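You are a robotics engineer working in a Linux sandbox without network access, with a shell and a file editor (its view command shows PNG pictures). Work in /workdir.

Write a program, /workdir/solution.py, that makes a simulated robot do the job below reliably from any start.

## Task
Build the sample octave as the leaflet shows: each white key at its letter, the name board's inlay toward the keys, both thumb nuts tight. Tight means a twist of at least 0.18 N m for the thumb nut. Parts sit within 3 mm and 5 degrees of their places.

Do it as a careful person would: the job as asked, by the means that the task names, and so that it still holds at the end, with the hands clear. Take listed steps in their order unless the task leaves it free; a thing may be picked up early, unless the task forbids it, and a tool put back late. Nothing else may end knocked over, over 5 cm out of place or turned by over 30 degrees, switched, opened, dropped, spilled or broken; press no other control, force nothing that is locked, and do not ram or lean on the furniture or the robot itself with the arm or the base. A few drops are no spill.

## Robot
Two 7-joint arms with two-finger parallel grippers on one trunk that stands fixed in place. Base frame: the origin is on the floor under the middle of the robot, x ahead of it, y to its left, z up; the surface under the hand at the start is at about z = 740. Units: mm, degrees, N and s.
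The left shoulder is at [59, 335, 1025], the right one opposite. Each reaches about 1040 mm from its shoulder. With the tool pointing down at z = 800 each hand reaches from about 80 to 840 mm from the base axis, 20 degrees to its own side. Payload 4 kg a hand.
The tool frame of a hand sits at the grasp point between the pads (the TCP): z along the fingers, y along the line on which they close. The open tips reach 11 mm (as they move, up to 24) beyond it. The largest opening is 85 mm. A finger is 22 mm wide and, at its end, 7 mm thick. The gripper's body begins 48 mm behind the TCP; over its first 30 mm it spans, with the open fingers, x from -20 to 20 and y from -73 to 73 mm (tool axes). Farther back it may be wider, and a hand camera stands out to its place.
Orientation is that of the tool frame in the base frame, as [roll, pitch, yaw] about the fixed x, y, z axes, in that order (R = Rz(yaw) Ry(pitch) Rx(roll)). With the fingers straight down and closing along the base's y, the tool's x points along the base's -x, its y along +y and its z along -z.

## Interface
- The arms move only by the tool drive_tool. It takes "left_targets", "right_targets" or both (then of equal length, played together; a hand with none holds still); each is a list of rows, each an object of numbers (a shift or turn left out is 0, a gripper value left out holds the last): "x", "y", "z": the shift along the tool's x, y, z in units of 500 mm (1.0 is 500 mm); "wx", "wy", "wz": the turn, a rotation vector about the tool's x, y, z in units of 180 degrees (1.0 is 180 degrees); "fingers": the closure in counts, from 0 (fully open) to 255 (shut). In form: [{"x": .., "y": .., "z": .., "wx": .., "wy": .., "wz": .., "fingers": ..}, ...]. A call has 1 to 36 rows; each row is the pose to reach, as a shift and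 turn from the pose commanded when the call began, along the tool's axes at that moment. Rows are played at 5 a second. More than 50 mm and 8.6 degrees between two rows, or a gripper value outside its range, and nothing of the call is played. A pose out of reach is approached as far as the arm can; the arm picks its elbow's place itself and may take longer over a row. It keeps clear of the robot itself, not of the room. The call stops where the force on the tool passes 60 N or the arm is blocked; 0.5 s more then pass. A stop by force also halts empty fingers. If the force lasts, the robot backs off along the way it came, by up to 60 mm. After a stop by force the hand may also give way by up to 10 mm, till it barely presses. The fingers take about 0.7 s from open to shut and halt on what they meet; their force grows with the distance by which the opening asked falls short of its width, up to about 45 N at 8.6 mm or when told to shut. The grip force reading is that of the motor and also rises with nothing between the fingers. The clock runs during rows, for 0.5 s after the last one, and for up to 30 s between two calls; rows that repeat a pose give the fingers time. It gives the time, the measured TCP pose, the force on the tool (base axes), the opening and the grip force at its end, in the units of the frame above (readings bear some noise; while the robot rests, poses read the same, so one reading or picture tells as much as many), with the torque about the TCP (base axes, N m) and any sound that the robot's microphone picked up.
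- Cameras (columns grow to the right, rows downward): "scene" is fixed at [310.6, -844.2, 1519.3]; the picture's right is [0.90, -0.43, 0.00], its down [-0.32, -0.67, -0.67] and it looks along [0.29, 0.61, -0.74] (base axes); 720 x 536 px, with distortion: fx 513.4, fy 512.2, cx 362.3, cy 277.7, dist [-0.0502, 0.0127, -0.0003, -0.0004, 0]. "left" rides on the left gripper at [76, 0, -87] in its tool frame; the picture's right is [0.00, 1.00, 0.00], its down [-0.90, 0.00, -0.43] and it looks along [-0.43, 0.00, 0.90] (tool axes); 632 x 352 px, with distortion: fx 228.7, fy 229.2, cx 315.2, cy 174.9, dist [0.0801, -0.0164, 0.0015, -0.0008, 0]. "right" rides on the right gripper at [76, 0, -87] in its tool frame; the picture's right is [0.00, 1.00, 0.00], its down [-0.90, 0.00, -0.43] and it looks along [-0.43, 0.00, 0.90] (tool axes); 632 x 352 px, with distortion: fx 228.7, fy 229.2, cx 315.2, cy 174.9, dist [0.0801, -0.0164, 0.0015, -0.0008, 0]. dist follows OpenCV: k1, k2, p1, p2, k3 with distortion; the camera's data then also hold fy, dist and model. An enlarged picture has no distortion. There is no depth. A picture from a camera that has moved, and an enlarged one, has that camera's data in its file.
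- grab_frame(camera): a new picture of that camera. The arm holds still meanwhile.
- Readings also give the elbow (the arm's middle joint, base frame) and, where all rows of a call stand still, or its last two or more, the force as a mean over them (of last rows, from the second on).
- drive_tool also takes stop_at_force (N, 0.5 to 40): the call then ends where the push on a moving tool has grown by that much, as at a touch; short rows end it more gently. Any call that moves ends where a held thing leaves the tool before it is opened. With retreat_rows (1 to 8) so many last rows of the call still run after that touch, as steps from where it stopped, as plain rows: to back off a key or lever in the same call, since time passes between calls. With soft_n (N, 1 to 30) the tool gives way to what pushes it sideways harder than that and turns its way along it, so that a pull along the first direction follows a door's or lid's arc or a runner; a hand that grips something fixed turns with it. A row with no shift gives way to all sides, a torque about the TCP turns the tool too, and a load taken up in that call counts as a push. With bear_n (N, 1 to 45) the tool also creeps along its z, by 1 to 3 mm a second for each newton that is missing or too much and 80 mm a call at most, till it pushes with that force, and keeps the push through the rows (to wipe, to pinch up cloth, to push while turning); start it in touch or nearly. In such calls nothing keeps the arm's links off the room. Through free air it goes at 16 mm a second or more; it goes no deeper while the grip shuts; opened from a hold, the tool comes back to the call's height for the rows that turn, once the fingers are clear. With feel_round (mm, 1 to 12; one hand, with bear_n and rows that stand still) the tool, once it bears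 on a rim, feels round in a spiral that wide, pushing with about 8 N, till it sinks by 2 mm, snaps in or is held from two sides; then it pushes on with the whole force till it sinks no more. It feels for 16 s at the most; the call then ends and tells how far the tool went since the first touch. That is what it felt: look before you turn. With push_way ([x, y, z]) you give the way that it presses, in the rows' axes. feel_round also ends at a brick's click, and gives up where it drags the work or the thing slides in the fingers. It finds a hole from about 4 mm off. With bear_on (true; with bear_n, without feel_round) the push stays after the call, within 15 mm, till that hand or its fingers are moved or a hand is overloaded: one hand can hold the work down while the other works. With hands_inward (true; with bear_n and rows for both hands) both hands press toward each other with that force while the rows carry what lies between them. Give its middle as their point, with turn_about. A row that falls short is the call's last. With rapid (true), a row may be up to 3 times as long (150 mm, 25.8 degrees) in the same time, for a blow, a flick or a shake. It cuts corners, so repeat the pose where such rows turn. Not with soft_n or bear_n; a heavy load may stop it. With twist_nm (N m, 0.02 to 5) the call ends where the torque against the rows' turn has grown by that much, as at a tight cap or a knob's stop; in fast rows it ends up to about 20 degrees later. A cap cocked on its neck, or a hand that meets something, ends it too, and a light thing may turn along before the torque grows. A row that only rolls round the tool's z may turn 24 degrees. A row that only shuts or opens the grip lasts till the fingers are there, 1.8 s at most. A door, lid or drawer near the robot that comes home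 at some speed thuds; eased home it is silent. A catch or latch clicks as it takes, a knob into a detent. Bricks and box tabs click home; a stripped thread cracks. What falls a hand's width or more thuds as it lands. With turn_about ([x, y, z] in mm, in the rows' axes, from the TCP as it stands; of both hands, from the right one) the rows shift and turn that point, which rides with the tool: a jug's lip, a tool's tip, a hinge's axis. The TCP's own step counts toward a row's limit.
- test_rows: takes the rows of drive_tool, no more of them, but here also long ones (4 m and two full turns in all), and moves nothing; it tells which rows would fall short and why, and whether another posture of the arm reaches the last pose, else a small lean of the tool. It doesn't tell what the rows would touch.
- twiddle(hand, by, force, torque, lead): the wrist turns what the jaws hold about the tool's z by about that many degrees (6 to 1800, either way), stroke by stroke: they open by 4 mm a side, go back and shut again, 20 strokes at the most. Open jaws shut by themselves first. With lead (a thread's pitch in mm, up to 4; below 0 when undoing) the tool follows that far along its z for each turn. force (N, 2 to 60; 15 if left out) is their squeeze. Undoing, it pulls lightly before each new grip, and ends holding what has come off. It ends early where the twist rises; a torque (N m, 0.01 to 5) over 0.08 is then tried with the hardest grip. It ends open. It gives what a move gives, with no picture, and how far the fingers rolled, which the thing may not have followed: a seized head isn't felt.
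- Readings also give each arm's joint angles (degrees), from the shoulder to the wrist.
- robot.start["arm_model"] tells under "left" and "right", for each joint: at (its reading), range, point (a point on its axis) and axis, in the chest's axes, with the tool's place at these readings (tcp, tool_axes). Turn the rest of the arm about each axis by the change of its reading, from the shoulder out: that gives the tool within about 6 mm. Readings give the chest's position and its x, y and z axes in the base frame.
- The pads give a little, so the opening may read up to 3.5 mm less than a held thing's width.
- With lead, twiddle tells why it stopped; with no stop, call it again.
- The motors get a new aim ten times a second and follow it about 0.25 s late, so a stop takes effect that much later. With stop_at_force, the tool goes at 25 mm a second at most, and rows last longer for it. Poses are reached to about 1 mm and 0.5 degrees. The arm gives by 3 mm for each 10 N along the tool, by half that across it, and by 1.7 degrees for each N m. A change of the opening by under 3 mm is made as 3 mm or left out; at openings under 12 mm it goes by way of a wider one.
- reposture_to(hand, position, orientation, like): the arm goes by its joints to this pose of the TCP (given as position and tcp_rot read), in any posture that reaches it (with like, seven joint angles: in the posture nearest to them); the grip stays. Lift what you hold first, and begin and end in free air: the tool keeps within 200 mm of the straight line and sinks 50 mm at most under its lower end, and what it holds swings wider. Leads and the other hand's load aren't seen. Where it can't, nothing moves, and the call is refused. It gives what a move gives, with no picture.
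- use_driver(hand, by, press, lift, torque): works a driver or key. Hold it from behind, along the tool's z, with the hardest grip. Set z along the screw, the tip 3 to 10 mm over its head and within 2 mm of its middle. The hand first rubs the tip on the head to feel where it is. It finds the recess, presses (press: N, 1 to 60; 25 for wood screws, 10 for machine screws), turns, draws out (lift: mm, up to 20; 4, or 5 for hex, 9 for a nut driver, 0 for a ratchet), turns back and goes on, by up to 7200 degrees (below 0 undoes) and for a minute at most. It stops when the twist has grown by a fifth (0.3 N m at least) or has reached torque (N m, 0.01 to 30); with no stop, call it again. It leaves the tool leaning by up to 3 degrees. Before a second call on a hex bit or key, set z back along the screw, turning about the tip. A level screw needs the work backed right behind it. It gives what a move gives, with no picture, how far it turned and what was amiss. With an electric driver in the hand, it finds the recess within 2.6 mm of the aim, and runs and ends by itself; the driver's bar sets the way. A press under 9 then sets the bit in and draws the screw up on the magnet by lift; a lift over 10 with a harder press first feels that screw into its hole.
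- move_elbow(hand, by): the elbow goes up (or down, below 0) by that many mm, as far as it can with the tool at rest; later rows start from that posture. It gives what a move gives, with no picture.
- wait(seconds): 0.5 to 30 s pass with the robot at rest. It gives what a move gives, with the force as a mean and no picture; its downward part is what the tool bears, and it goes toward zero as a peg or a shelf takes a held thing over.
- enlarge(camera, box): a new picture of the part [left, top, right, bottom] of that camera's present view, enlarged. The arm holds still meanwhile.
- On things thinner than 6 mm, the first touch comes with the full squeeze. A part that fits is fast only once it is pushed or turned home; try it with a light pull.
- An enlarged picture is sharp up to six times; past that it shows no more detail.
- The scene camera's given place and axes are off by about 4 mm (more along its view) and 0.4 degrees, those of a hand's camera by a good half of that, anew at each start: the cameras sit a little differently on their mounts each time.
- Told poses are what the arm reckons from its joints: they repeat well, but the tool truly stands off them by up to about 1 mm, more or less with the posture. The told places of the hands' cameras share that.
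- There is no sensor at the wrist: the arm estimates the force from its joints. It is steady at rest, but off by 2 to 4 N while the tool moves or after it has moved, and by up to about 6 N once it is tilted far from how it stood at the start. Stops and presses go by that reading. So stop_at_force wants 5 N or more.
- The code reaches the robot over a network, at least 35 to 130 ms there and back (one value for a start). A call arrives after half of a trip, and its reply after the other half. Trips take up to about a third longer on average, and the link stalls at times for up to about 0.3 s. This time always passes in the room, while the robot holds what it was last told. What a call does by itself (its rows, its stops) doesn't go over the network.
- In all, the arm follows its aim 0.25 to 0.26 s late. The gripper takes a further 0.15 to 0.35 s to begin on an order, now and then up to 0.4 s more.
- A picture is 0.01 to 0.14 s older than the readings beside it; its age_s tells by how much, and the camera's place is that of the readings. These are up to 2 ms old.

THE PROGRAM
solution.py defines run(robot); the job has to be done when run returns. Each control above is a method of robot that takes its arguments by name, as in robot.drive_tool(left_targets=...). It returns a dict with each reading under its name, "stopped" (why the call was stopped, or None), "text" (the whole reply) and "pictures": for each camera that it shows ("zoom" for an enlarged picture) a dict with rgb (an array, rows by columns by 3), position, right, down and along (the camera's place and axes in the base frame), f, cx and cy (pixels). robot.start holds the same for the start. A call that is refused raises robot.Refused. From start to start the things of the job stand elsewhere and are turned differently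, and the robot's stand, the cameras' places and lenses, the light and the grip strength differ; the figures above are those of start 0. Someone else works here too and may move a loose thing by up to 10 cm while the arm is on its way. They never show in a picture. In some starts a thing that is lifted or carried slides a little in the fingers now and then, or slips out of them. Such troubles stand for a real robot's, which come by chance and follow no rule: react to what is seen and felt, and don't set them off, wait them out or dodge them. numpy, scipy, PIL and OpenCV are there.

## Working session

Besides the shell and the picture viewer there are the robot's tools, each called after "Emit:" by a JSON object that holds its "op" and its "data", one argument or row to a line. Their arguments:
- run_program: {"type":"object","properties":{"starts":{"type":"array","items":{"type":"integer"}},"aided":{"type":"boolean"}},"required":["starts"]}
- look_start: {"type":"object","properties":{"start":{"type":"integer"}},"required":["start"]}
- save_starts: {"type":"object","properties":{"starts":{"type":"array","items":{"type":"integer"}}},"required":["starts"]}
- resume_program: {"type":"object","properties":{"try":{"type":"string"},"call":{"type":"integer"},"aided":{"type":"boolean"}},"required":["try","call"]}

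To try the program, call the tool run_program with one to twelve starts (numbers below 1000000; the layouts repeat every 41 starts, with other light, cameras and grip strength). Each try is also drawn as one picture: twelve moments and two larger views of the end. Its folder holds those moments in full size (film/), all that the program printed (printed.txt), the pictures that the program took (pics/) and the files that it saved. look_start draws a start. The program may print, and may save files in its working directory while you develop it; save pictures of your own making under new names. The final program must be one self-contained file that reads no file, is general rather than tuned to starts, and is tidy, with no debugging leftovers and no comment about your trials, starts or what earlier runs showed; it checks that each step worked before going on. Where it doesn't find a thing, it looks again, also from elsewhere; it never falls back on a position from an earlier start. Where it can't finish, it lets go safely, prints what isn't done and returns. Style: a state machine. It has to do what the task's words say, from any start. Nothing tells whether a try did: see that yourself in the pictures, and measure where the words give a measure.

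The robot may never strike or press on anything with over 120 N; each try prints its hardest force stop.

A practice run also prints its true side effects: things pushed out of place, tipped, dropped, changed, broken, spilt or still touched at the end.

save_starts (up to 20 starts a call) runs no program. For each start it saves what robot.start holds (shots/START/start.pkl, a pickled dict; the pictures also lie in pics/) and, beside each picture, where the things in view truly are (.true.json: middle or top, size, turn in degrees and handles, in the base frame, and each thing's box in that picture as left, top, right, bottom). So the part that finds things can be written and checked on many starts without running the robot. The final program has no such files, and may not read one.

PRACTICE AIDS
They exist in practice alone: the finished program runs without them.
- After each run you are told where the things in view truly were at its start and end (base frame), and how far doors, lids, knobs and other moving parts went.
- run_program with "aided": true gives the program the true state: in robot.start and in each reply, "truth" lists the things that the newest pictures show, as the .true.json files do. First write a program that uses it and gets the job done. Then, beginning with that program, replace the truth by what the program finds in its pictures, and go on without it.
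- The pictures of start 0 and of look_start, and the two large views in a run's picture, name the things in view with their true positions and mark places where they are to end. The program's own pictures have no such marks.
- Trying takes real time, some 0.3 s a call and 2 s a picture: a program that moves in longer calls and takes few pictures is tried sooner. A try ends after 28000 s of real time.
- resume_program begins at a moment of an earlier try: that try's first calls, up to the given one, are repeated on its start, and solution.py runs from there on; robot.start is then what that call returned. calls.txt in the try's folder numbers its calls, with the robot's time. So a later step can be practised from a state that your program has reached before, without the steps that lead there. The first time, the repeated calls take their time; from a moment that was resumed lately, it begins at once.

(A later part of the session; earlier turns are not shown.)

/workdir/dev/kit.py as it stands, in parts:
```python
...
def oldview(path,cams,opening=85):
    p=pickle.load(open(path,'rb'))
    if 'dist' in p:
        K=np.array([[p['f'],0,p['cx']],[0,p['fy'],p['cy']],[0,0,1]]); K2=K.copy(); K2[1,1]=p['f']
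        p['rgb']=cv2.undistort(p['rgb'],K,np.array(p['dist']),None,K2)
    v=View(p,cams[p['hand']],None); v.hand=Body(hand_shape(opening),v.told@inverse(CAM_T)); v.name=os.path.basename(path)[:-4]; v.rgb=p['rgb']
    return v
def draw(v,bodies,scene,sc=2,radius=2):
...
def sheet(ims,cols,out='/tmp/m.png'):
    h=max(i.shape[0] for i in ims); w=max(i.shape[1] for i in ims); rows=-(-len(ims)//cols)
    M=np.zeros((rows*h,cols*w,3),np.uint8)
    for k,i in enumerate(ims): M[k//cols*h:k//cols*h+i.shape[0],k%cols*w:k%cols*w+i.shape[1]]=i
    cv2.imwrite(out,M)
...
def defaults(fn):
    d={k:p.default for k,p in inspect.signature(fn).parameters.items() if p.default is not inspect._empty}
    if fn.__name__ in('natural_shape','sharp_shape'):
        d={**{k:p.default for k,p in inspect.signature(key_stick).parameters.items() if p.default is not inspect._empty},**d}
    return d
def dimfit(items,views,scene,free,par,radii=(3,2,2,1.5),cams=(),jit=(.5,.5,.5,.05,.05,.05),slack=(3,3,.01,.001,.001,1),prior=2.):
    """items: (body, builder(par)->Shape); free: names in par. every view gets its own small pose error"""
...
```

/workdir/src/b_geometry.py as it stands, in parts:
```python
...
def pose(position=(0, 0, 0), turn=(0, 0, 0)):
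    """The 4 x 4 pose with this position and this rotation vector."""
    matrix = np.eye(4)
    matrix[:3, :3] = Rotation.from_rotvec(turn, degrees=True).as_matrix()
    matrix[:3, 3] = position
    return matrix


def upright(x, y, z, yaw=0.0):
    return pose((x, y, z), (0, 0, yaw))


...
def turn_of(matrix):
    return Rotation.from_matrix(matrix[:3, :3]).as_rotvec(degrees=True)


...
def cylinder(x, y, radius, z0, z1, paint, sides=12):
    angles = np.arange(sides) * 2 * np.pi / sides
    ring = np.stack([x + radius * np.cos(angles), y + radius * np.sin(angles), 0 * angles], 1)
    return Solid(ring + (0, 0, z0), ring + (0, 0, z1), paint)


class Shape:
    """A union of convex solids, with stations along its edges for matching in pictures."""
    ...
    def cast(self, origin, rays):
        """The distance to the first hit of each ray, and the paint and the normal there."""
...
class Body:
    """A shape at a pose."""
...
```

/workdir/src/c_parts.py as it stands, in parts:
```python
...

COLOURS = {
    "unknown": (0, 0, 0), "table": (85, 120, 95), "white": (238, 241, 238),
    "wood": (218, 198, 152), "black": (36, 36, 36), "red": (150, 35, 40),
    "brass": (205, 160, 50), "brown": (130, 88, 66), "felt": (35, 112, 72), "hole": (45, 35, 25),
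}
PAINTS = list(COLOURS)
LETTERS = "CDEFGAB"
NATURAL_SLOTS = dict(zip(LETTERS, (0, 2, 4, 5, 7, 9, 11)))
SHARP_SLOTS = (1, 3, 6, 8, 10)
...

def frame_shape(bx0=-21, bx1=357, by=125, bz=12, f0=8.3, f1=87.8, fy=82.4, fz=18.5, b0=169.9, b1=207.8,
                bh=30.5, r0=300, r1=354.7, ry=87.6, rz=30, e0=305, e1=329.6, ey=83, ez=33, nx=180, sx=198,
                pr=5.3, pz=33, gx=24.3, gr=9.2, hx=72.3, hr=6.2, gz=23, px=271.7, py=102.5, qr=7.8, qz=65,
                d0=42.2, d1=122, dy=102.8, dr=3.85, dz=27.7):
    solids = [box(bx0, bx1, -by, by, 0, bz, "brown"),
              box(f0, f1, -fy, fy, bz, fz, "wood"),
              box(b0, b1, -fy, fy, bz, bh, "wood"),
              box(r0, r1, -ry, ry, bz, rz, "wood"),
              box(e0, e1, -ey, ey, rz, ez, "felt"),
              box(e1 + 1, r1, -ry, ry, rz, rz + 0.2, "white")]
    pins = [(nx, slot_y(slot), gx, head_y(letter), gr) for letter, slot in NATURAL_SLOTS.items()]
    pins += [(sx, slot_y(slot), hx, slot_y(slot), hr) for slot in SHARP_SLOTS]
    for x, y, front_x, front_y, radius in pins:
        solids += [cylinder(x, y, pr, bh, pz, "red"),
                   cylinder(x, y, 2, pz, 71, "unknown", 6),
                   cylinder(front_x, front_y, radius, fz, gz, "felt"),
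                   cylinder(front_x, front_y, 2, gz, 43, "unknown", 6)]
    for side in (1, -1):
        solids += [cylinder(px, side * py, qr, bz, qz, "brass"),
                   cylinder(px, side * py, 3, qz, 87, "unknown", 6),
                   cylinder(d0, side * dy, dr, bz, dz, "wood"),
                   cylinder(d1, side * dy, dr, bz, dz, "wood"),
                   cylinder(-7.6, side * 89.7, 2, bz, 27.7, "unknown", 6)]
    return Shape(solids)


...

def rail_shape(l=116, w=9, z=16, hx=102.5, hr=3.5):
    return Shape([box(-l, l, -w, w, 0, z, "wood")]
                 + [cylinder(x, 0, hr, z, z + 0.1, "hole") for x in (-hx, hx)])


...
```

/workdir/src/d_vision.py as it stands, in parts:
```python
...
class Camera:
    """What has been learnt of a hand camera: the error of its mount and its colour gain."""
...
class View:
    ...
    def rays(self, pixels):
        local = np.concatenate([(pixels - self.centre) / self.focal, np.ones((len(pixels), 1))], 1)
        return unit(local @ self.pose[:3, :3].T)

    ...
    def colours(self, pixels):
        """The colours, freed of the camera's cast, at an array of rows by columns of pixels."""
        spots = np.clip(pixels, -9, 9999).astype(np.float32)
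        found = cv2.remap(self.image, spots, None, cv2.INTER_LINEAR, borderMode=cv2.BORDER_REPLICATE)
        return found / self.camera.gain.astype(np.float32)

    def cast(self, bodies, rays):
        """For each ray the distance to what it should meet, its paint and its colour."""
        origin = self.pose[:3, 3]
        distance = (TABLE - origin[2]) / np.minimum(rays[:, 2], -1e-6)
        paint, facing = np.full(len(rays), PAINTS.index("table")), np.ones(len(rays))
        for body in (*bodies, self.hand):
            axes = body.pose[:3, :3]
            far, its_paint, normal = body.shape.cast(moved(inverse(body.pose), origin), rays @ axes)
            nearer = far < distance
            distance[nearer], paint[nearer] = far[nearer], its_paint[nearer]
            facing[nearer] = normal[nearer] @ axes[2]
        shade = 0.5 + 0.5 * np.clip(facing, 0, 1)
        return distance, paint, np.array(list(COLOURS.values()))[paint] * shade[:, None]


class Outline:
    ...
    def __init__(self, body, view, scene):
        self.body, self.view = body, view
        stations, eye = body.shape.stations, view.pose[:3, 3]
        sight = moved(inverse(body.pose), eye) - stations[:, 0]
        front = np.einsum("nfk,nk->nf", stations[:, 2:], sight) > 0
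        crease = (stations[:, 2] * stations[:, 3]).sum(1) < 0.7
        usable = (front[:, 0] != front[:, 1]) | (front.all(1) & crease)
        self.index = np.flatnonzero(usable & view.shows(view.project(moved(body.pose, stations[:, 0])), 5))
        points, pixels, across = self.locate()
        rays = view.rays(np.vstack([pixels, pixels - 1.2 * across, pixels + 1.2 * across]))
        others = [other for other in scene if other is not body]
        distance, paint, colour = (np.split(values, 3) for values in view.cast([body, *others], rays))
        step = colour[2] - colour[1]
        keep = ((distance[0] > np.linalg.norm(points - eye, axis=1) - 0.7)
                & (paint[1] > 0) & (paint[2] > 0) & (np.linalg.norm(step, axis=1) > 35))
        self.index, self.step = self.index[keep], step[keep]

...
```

View /tmp/m.png

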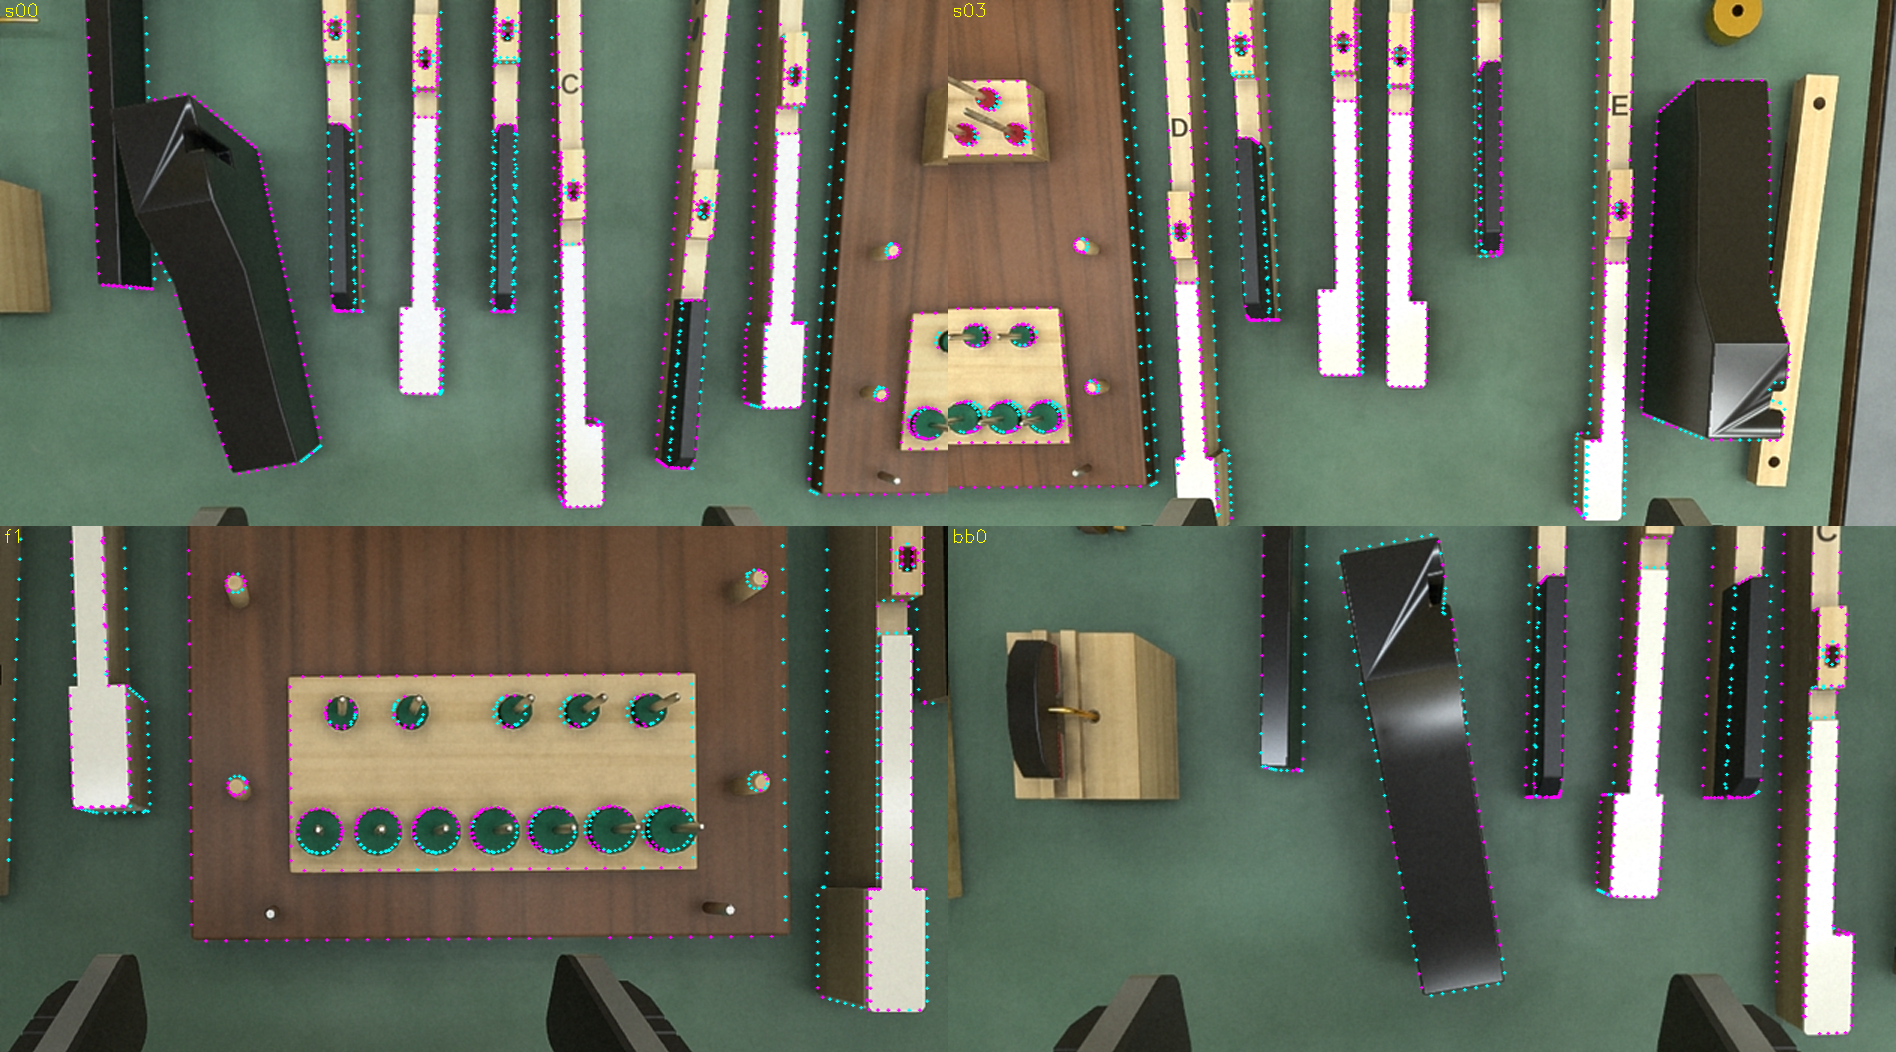

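```bash
cd /workdir && cat > dev/t2.py <<'EOF'
exec(open('/workdir/dev/kit.py').read())
cams={h:Camera() for h in HANDS}
cams['right'].mount=pose((-2.47,.14,.26),(-.09,.1,-.03))
V=[oldview(f,cams) for f in sorted(glob.glob('runs/009_start0/s??.pkl')+glob.glob('runs/006_start0/f*.pkl')+glob.glob('runs/007_start0/*.pkl'))]
def at(c,yaw,off): return upright(c[0],c[1],TABLE,yaw)@pose(off)
T={};MK={};par={}
def add(n,fn,pre,P,**own):
    for k,v in defaults(fn).items(): par[pre+k]=v
    for k,v in own.items(): par[n+'.'+k]=v
    MK[n]=lambda p:fn(**{k:p[(n+'.' if k in own else pre)+k] for k in defaults(fn)})
    T[n]=Body(MK[n](par),P)
add('frame',frame_shape,'f.',at((608,-74),.5,(-168,0,0)))
for n,c,y,h in(('D',(556,-235),0,-1),('E',(568,-473),1,5),('C',(577,200),2,-5),('G',(637,88),2,-3),('A',(644,287),-1,1),('F',(648,-361),-1,-5),('B',(655,-321),0,5)):
    add(n,natural_shape,'n.',at(c,y,(14,-h,0)),head=h,ty=0)
for i,(c,y) in enumerate((((575,135),-2),((661,-272),1),((666,242),0),((666,332),0),((699,-404),1))):
    add(f's{i}',sharp_shape,'s.',at(c,y,(7,0,0)))
add('bass',block_shape,'b.',at((529,388),10,(0,0,0)),inward=-1); add('treble',block_shape,'b.',at((554,-525),180,(0,0,0)),inward=1)
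add('slip',slip_shape,'l.',at((661,454),-2,(0,0,0)))
sc=list(T.values())
for b in sc: b.slack=(.1,.1,.01,.001,.001,1) if b is T['frame'] else (.5,.5,.01,.001,.001,1)
t=time.time()
dimfit([(T[n],MK[n]) for n in T],V,sc,[],par,radii=(6,4,3,2),cams=list(cams.values()));print(time.time()-t)
for h in HANDS: print(h,cams[h].mount[:3,3],turn_of(cams[h].mount))
pickle.dump(({n:b.pose for n,b in T.items()},{h:c.mount for h,c in cams.items()},[v.told for v in V]),open('/tmp/p0.pkl','wb'))
# colours by paint and facing
import collections; acc=collections.defaultdict(list)
for v in V[::2]:
    px=np.stack(np.meshgrid(np.arange(4,628,3.),np.arange(4,347,3.)),-1).reshape(-1,2)
    d,p,c=v.cast(sc,v.rays(px)); col=v.colours(px[None])[0]
    sh=c.sum(1)/(np.array(list(COLOURS.values()))[p].sum(1)+1e-9)
    for k in range(1,len(PAINTS)):
        for nm,m in(('top',sh>.9),('side',sh<.6)):
            q=(p==k)&m
            if q.sum()>15: acc[PAINTS[k],nm].append(np.median(col[q],0))
for k,a in sorted(acc.items()): print(k,len(a),np.percentile(a,[10,50,90],axis=0).round().astype(int).tolist())
EOF
python3 dev/t2.py
```

```text
n 50094 good 0.73 med 0.46

16.8200945854187
left [1.17 0.62 3.44] [ 0.2   0.04 -0.15]
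right [-4.57 -0.21 -1.31] [-0.02  0.14 -0.09]
('black', 'side') 23 [[15, 19, 13], [26, 29, 24], [46, 52, 41]]
('black', 'top') 22 [[39, 39, 31], [52, 51, 41], [67, 69, 67]]
('brass', 'side') 12 [[73, 41, 8], [89, 56, 16], [100, 70, 25]]
('brass', 'top') 7 [[125, 92, 22], [154, 123, 48], [221, 188, 90]]
('brown', 'side') 10 [[28, 22, 11], [42, 39, 26], [49, 47, 32]]
('brown', 'top') 20 [[99, 75, 55], [112, 81, 61], [125, 95, 74]]
('felt', 'side') 13 [[36, 54, 36], [75, 86, 64], [131, 129, 97]]
('felt', 'top') 18 [[35, 82, 60], [45, 97, 72], [54, 109, 80]]
('hole', 'top') 20 [[69, 40, 25], [83, 49, 32], [101, 66, 46]]
('red', 'side') 9 [[98, 50, 40], [111, 70, 49], [124, 91, 67]]
('red', 'top') 18 [[111, 37, 37], [141, 57, 47], [163, 107, 82]]
('table', 'top') 30 [[73, 91, 76], [87, 107, 90], [108, 132, 105]]
('white', 'side') 16 [[125, 121, 101], [158, 156, 136], [183, 184, 163]]
('white', 'top') 25 [[210, 207, 183], [239, 237, 222], [252, 252, 238]]
('wood', 'side') 29 [[58, 53, 35], [79, 72, 51], [96, 87, 62]]
('wood', 'top') 30 [[194, 174, 129], [210, 192, 149], [228, 204, 158]]
```

```bash
cd /workdir && python3 - <<'EOF'
import re
s=open('src/c_parts.py').read()
a=s.index('COLOURS = {'); b=s.index('PAINTS')
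s=s[:a]+'''COLOURS = {
    "unknown": (0, 0, 0), "table": (85, 112, 92), "white": (239, 238, 226),
    "wood": (212, 193, 150), "black": (46, 46, 42), "red": (140, 40, 40),
    "brass": (205, 160, 50), "brown": (118, 83, 63), "felt": (40, 100, 72), "hole": (60, 42, 30),
}
'''+s[b:]
open('src/c_parts.py','w').write(s)
s=open('src/d_vision.py').read()
s=s.replace("shade = 0.5 + 0.5 * np.clip(facing, 0, 1)","shade = 0.4 + 0.6 * np.clip(facing, 0, 1)")
s=s.replace("(np.linalg.norm(step, axis=1) > 35))","(np.linalg.norm(step, axis=1) > 58))")
open('src/d_vision.py','w').write(s)
s=open('dev/t2.py').read()
s=s[:s.index('# colours')]
s+='''
def show(pre,ks,who):
    global par
    par=dimfit([(T[n],MK[n]) for n in who],V,sc,[k if '.' in k else pre+k for k in ks.split()],par,jit=(.1,.1,.1,.01,.01,.01))
for b in sc: b.slack=(2,2,.01,.001,.001,1)
show('f.','bx0 bx1 by bz f0 f1 fy fz b0 b1 bh r0 r1 ry rz e0 e1 ey ez sx pr pz gx gr hx hr gz px py qr qz d0 d1 dy dr dz',['frame'])
show('n.','x0 x1 x2 hw tw tz wz back w u0 u1 uw uz mx my '+' '.join(f'{n}.head {n}.ty' for n in LETTERS),LETTERS)
show('s.','x0 s0 s1 sw sz tf ts wz back w u0 u1 uw uz mx my',[f's{i}' for i in range(5)])
show('b.','x1 w z0 kx kz tx tz g0 g1 gd',['bass','treble'])
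show('l.','l w z',['slip'])
N={v.name:v for v in V}
sheet([draw(N[n],sc,sc,1.5) for n in('ka0','kb2','tb2','bb2')],2)
'''
open('dev/t2.py','w').write(s)
EOF
python3 dev/t2.py
```

```text
n 40728 good 0.78 med 0.44

15.390321493148804
left [1.23 0.52 3.32] [ 0.21 -0.   -0.17]
right [-4.48 -0.3  -1.52] [-0.02  0.14 -0.08]
n 14077 good 0.9 med 0.31
f.bx0=-19.66(0.06)  f.bx1=356.66(0.11)  f.by=124.07(0.03)  f.bz=13.97(0.05)  f.f0=8.32(0.04)  f.f1=87.86(0.03)  f.fy=82.77(0.02)  f.fz=19.54(0.04)  f.b0=169.90(0.03)  f.b1=207.69(0.03)  f.bh=31.29(0.03)  f.r0=301.28(0.04)  f.r1=354.81(0.03)  f.ry=87.82(0.02)  f.rz=30.52(0.04)  f.e0=305.71(0.03)  f.e1=329.45(0.04)  f.ey=83.35(0.04)  f.ez=34.05(0.05)  f.sx=197.98(0.03)  f.pr=5.39(0.01)  f.pz=33.81(0.03)  f.gx=24.26(0.02)  f.gr=9.48(0.01)  f.hx=72.20(0.03)  f.hr=6.39(0.02)  f.gz=23.79(0.03)  f.px=271.74(0.03)  f.py=102.74(0.03)  f.qr=7.78(0.02)  f.qz=66.36(0.06)  f.d0=42.10(0.04)  f.d1=121.72(0.04)  f.dy=102.89(0.03)  f.dr=3.18(0.02)  f.dz=28.65(0.04)
n 15825 good 0.96 med 0.28
n.x0=-177.72(0.03)  n.x1=-128.88(0.03)  n.x2=-28.15(0.03)  n.hw=11.17(0.01)  n.tw=6.11(0.01)  n.tz=25.58(0.02)  n.wz=24.26(0.02)  n.back=151.53(0.04)  n.w=6.10(0.01)  n.u0=-14.08(0.03)  n.u1=22.01(0.03)  n.uw=6.12(0.01)  n.uz=30.23(0.02)  n.mx=4.76(0.02)  n.my=3.17(0.02)  C.head=-5.04(0.08)  C.ty=-0.17(0.05)  D.head=-0.18(0.06)  D.ty=-0.09(0.03)  E.head=4.92(0.07)  E.ty=-0.02(0.04)  F.head=-5.10(0.05)  F.ty=-0.07(0.03)  G.head=-2.12(0.07)  G.ty=-0.05(0.04)  A.head=1.62(0.05)  A.ty=-0.01(0.04)  B.head=5.07(0.05)  B.ty=-0.04(0.03)
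n 8573 good 0.77 med 0.25
s.x0=-144.25(0.04)  s.s0=-144.31(0.05)  s.s1=-48.02(0.04)  s.sw=6.25(0.03)  s.sz=35.92(0.07)  s.tf=7.68(0.17)  s.ts=1.39(0.05)  s.wz=23.92(0.02)  s.back=133.56(0.05)  s.w=6.14(0.01)  s.u0=-13.92(0.03)  s.u1=21.88(0.04)  s.uw=6.13(0.01)  s.uz=30.38(0.02)  s.mx=4.72(0.02)  s.my=3.17(0.02)
n 1654 good 0.7 med 0.23
b.x1=87.97(0.05)  b.w=18.14(0.02)  b.z0=50.62(0.11)  b.kx=14.04(0.48)  b.kz=66.73(0.20)  b.tx=43.99(0.41)  b.tz=87.58(0.09)  b.g0=64.45(0.14)  b.g1=74.51(0.13)  b.gd=7.11(0.31)
n 979 good 0.64 med 0.25
l.l=121.24(0.04)  l.w=6.03(0.03)  l.z=34.08(0.07)
```

View /tmp/m.png

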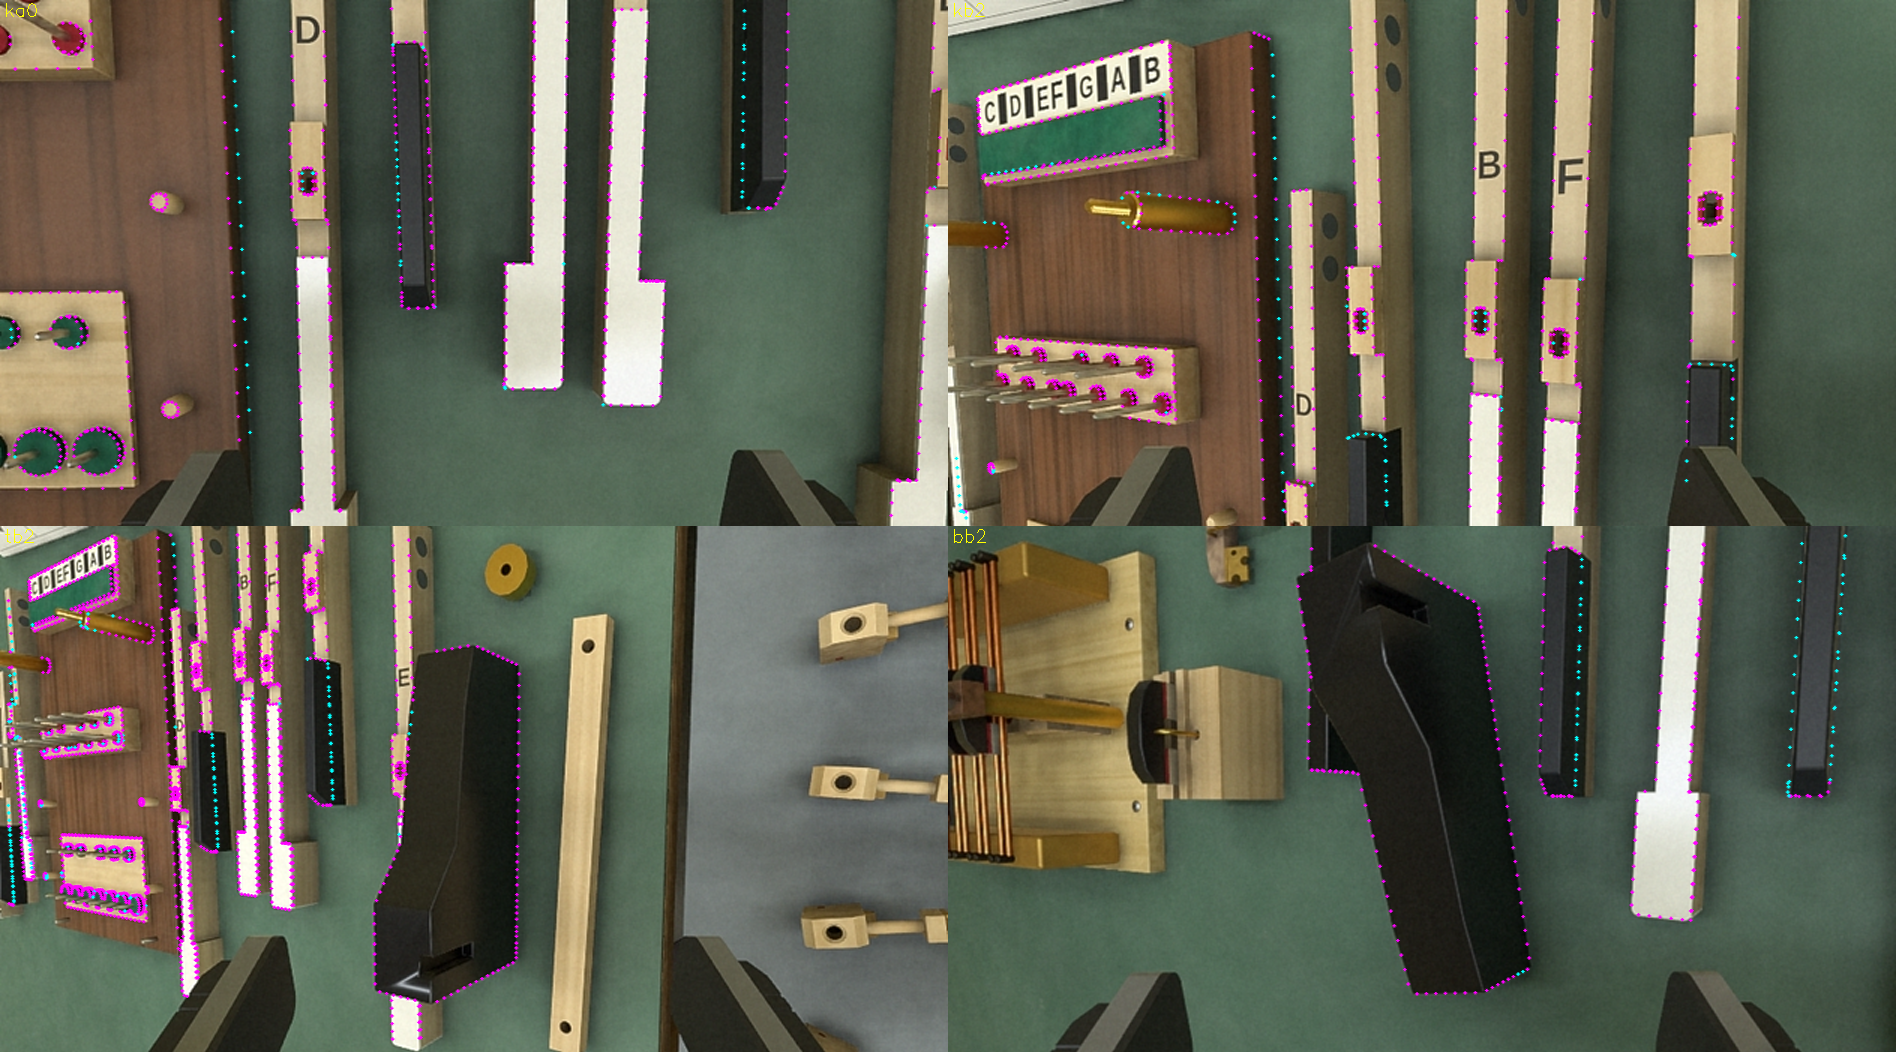

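```bash
cd /workdir && python3 - <<'EOF'
s=open('src/c_parts.py').read()
a=s.index('def frame_shape'); b=s.index('def rail_shape')
s=s[:a]+'''def frame_shape(bx0=-20, bx1=357, by=124.5, b00=2, bz=13.5, f0=8.3, f1=87.8, fy=82.7, fz=19.5, b0=169.9, b1=207.8,
                bh=31, r0=301.3, r1=354.7, ry=87.8, rz=30.5, e0=305.7, e1=329.5, ey=83.3, ez=34, nx=180, sx=198,
                pr=5.4, pz=33.7, gx=24.3, gr=9.5, hx=72.2, hr=6.4, gz=23.7, px=271.7, py=102.7, qr=7.8, qz=66,
                d0=42.1, d1=121.8, dy=102.8, dr=3.3, dz=28.5,
                y0=75.2,y1=61.1,y2=47,y3=32.9,y4=18.8,y5=5.04,y6=-8.4,y7=-21.8,y8=-35.25,y9=-48.7,y10=-62.1,y11=-75.5,
                h0=70.5,h1=61.1,h2=47,h3=32.9,h4=23.5,h5=0,h6=-8.4,h7=-23.5,h8=-35.25,h9=-47,h10=-62.1,h11=-70.5):
    L = locals()
    solids = [box(bx0, bx1, -by, by, b00, bz, "brown"),
              box(f0, f1, -fy, fy, bz, fz, "wood"),
              box(b0, b1, -fy, fy, bz, bh, "wood"),
              box(r0, r1, -ry, ry, bz, rz, "wood"),
              box(e0, e1, -ey, ey, rz, ez, "felt"),
              box(e1 + 1, r1, -ry, ry, rz, rz + 0.2, "white")]
    pins = [(nx, L[f'y{slot}'], gx, L[f'h{slot}'], gr) for letter, slot in NATURAL_SLOTS.items()]
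    pins += [(sx, L[f'y{slot}'], hx, L[f'h{slot}'], hr) for slot in SHARP_SLOTS]
    for x, y, front_x, front_y, radius in pins:
        solids += [cylinder(x, y, pr, bh, pz, "red"),
                   cylinder(x, y, 2, pz, 71, "unknown", 6),
                   cylinder(front_x, front_y, radius, fz, gz, "felt"),
                   cylinder(front_x, front_y, 2, gz, 43, "unknown", 6)]
    for side in (1, -1):
        solids += [cylinder(px, side * py, qr, bz, qz, "brass"),
                   cylinder(px, side * py, 3, qz, 87, "unknown", 6),
                   cylinder(d0, side * dy, dr, bz, dz, "wood"),
                   cylinder(d1, side * dy, dr, bz, dz, "wood"),
                   cylinder(-7.6, side * 89.7, 2, bz, 27.7, "unknown", 6)]
    return Shape(solids)


def key_stick(front, back=151.6, w=6.1, wz=24.2, u0=-14, u1=22, uw=6.1, uz=30.3, mx=4.7, my=3.2, nx=4, ny=1.6):
    """The wooden part of a key, with its origin under the mortise for the balance pin."""
    return [box(front, back, -w, w, 0, wz, "wood"),
            box(u0, u1, -uw, uw, wz, uz, "wood"),
            box(-mx, mx, -my, my, uz, uz + 0.05, "red"),
            box(-nx, nx, -ny, ny, uz, uz + 0.1, "hole")]


def natural_shape(head=0, x0=-177.7, x1=-129, x2=-28, hw=11.2, tw=6.1, ty=0, tz=25.7, wz=24.2, **stick):
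    return Shape(key_stick(x1, wz=wz, **stick) + [
        box(x0, x1, head - hw, head + hw, 0, wz, "wood"),
        box(x0, x1, head - hw, head + hw, wz, tz, "white"),
        box(x1, x2, ty - tw, ty + tw, wz, tz, "white")])


def sharp_shape(s0=-144.3, s1=-48, sw=5.7, sz=38, tf=7.5, ts=1.4, wz=24.2, back=133.6, w=6.1, st=11, s2=-44, s3=-50, **stick):
    return Shape(key_stick(s2, back, wz=wz, w=w, **stick) + [
        box(s0, s2, -w, w, 0, st, "wood"),
        box(s0, s2, -w, w, st, wz, "black"),
        box(s0, s1, -sw, sw, wz, sz, "black", taper=(tf, ts))])


def block_shape(inward=1, x0=-88.5, x1=88.5, w=18.3, z0=50.5, kx=14, kz=66.7, tx=44, tz=87.7, g0=64.5, g1=74.5, gd=7, gz=45):
    """A key block whose groove opens to the side `inward` of its y."""
    wall = sorted((-inward * w, inward * (w - gd)))
    cheek = sorted((inward * w, inward * (w - gd)))
    return Shape([box(x0, kx, -w, w, 0, z0, "black", kz),
                  box(kx, tx, -w, w, 0, kz, "black", tz),
                  box(tx, x1, *wall, 0, tz, "black"),
                  box(tx, g0, *cheek, 0, tz, "black"),
                  box(g0, g1, *cheek, 0, gz, "black"),
                  box(g1, x1, *cheek, 0, tz, "black")])


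'''+s[b:]
open('src/c_parts.py','w').write(s)
s=open('dev/t2.py').read()
s=s.replace("dimfit([(T[n],MK[n]) for n in T],V,sc,[],par,radii=(6,4,3,2),cams=list(cams.values()))","dimfit([(T[n],MK[n]) for n in T],V,sc,[],par,radii=(6,4,3,2,2),cams=list(cams.values()))")
s=s[:s.index("show('f.'")]+'''
show('f.','bx0 bx1 by b00 bz fz bh rz ez sx pr pz gx gr hx hr gz px py qr qz d0 d1 dy dr dz '+' '.join(f'y{i} h{i}' for i in range(12)),['frame'])
show('n.','x0 x1 x2 hw tw tz wz back w u0 u1 uw uz mx my nx ny '+' '.join(f'{n}.head' for n in LETTERS),LETTERS)
show('s.','s0 s1 sw sz tf ts wz back w st s2 u0 u1 uw uz mx my',[f's{i}' for i in range(5)])
N={v.name:v for v in V}
def crop(n,x,y,k=4,w=155,h=110): return draw(N[n],sc,sc,k)[y*k:(y+h)*k,x*k:(x+w)*k]
sheet([crop('ka0',130,60),crop('kb2',420,190),crop('bb2',200,10),crop('tb2',0,230),crop('bb0',220,0),crop('tb0',230,230)],3)
'''
open('dev/t2.py','w').write(s)
EOF
python3 dev/t2.py
```

```text
n 41999 good 0.89 med 0.3

24.11798667907715
left [0.44 0.02 3.48] [ 0.17  0.09 -0.16]
right [-3.7  -0.53 -1.53] [-0.01  0.05 -0.07]
n 14050 good 0.94 med 0.21
f.bx0=-19.54(0.06)  f.bx1=356.54(0.10)  f.by=124.28(0.04)  f.b00=1.41(0.12)  f.bz=14.31(0.06)  f.fz=19.84(0.03)  f.bh=31.80(0.03)  f.rz=30.98(0.03)  f.ez=34.48(0.04)  f.sx=197.94(0.02)  f.pr=5.41(0.01)  f.pz=34.36(0.03)  f.gx=24.25(0.02)  f.gr=9.49(0.01)  f.hx=72.18(0.02)  f.hr=6.45(0.01)  f.gz=24.02(0.03)  f.px=271.77(0.02)  f.py=102.76(0.03)  f.qr=7.79(0.02)  f.qz=66.55(0.06)  f.d0=42.09(0.03)  f.d1=121.83(0.03)  f.dy=102.92(0.02)  f.dr=3.15(0.02)  f.dz=28.79(0.04)  f.y0=75.54(0.05)  f.h0=70.79(0.04)  f.y1=61.38(0.04)  f.h1=61.44(0.05)  f.y2=47.32(0.05)  f.h2=47.37(0.04)  f.y3=33.16(0.04)  f.h3=33.22(0.05)  f.y4=19.07(0.05)  f.h4=23.83(0.04)  f.y5=5.25(0.05)  f.h5=0.21(0.04)  f.y6=-8.21(0.04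)  f.h6=-8.18(0.04)  f.y7=-21.69(0.04)  f.h7=-23.37(0.04)  f.y8=-35.13(0.04)  f.h8=-35.11(0.04)  f.y9=-48.58(0.04)  f.h9=-46.88(0.04)  f.y10=-61.99(0.03)  f.h10=-61.99(0.04)  f.y11=-75.45(0.03)  f.h11=-70.35(0.03)
n 16136 good 0.98 med 0.24
n.x0=-177.69(0.03)  n.x1=-128.83(0.03)  n.x2=-28.14(0.03)  n.hw=11.18(0.01)  n.tw=6.11(0.01)  n.tz=25.40(0.02)  n.wz=24.07(0.02)  n.back=151.68(0.03)  n.w=6.10(0.01)  n.u0=-14.02(0.02)  n.u1=21.99(0.03)  n.uw=6.13(0.01)  n.uz=30.07(0.02)  n.mx=4.74(0.02)  n.my=3.14(0.02)  n.nx=4.74(0.02)  n.ny=3.14(0.02)  C.head=-4.81(0.05)  D.head=-0.01(0.05)  E.head=4.91(0.05)  F.head=-5.02(0.03)  G.head=-1.94(0.04)  A.head=1.63(0.04)  B.head=5.12(0.04)
n 9807 good 0.91 med 0.18
s.s0=-144.11(0.03)  s.s1=-47.85(0.04)  s.sw=5.50(0.07)  s.sz=35.82(0.07)  s.tf=7.20(0.14)  s.ts=0.67(0.08)  s.wz=23.74(0.02)  s.back=133.87(0.05)  s.w=6.11(0.01)  s.st=11.56(0.03)  s.s2=-46.90(0.03)  s.u0=-13.89(0.03)  s.u1=22.03(0.04)  s.uw=6.14(0.01)  s.uz=30.16(0.02)  s.mx=4.70(0.02)  s.my=3.16(0.02)
```

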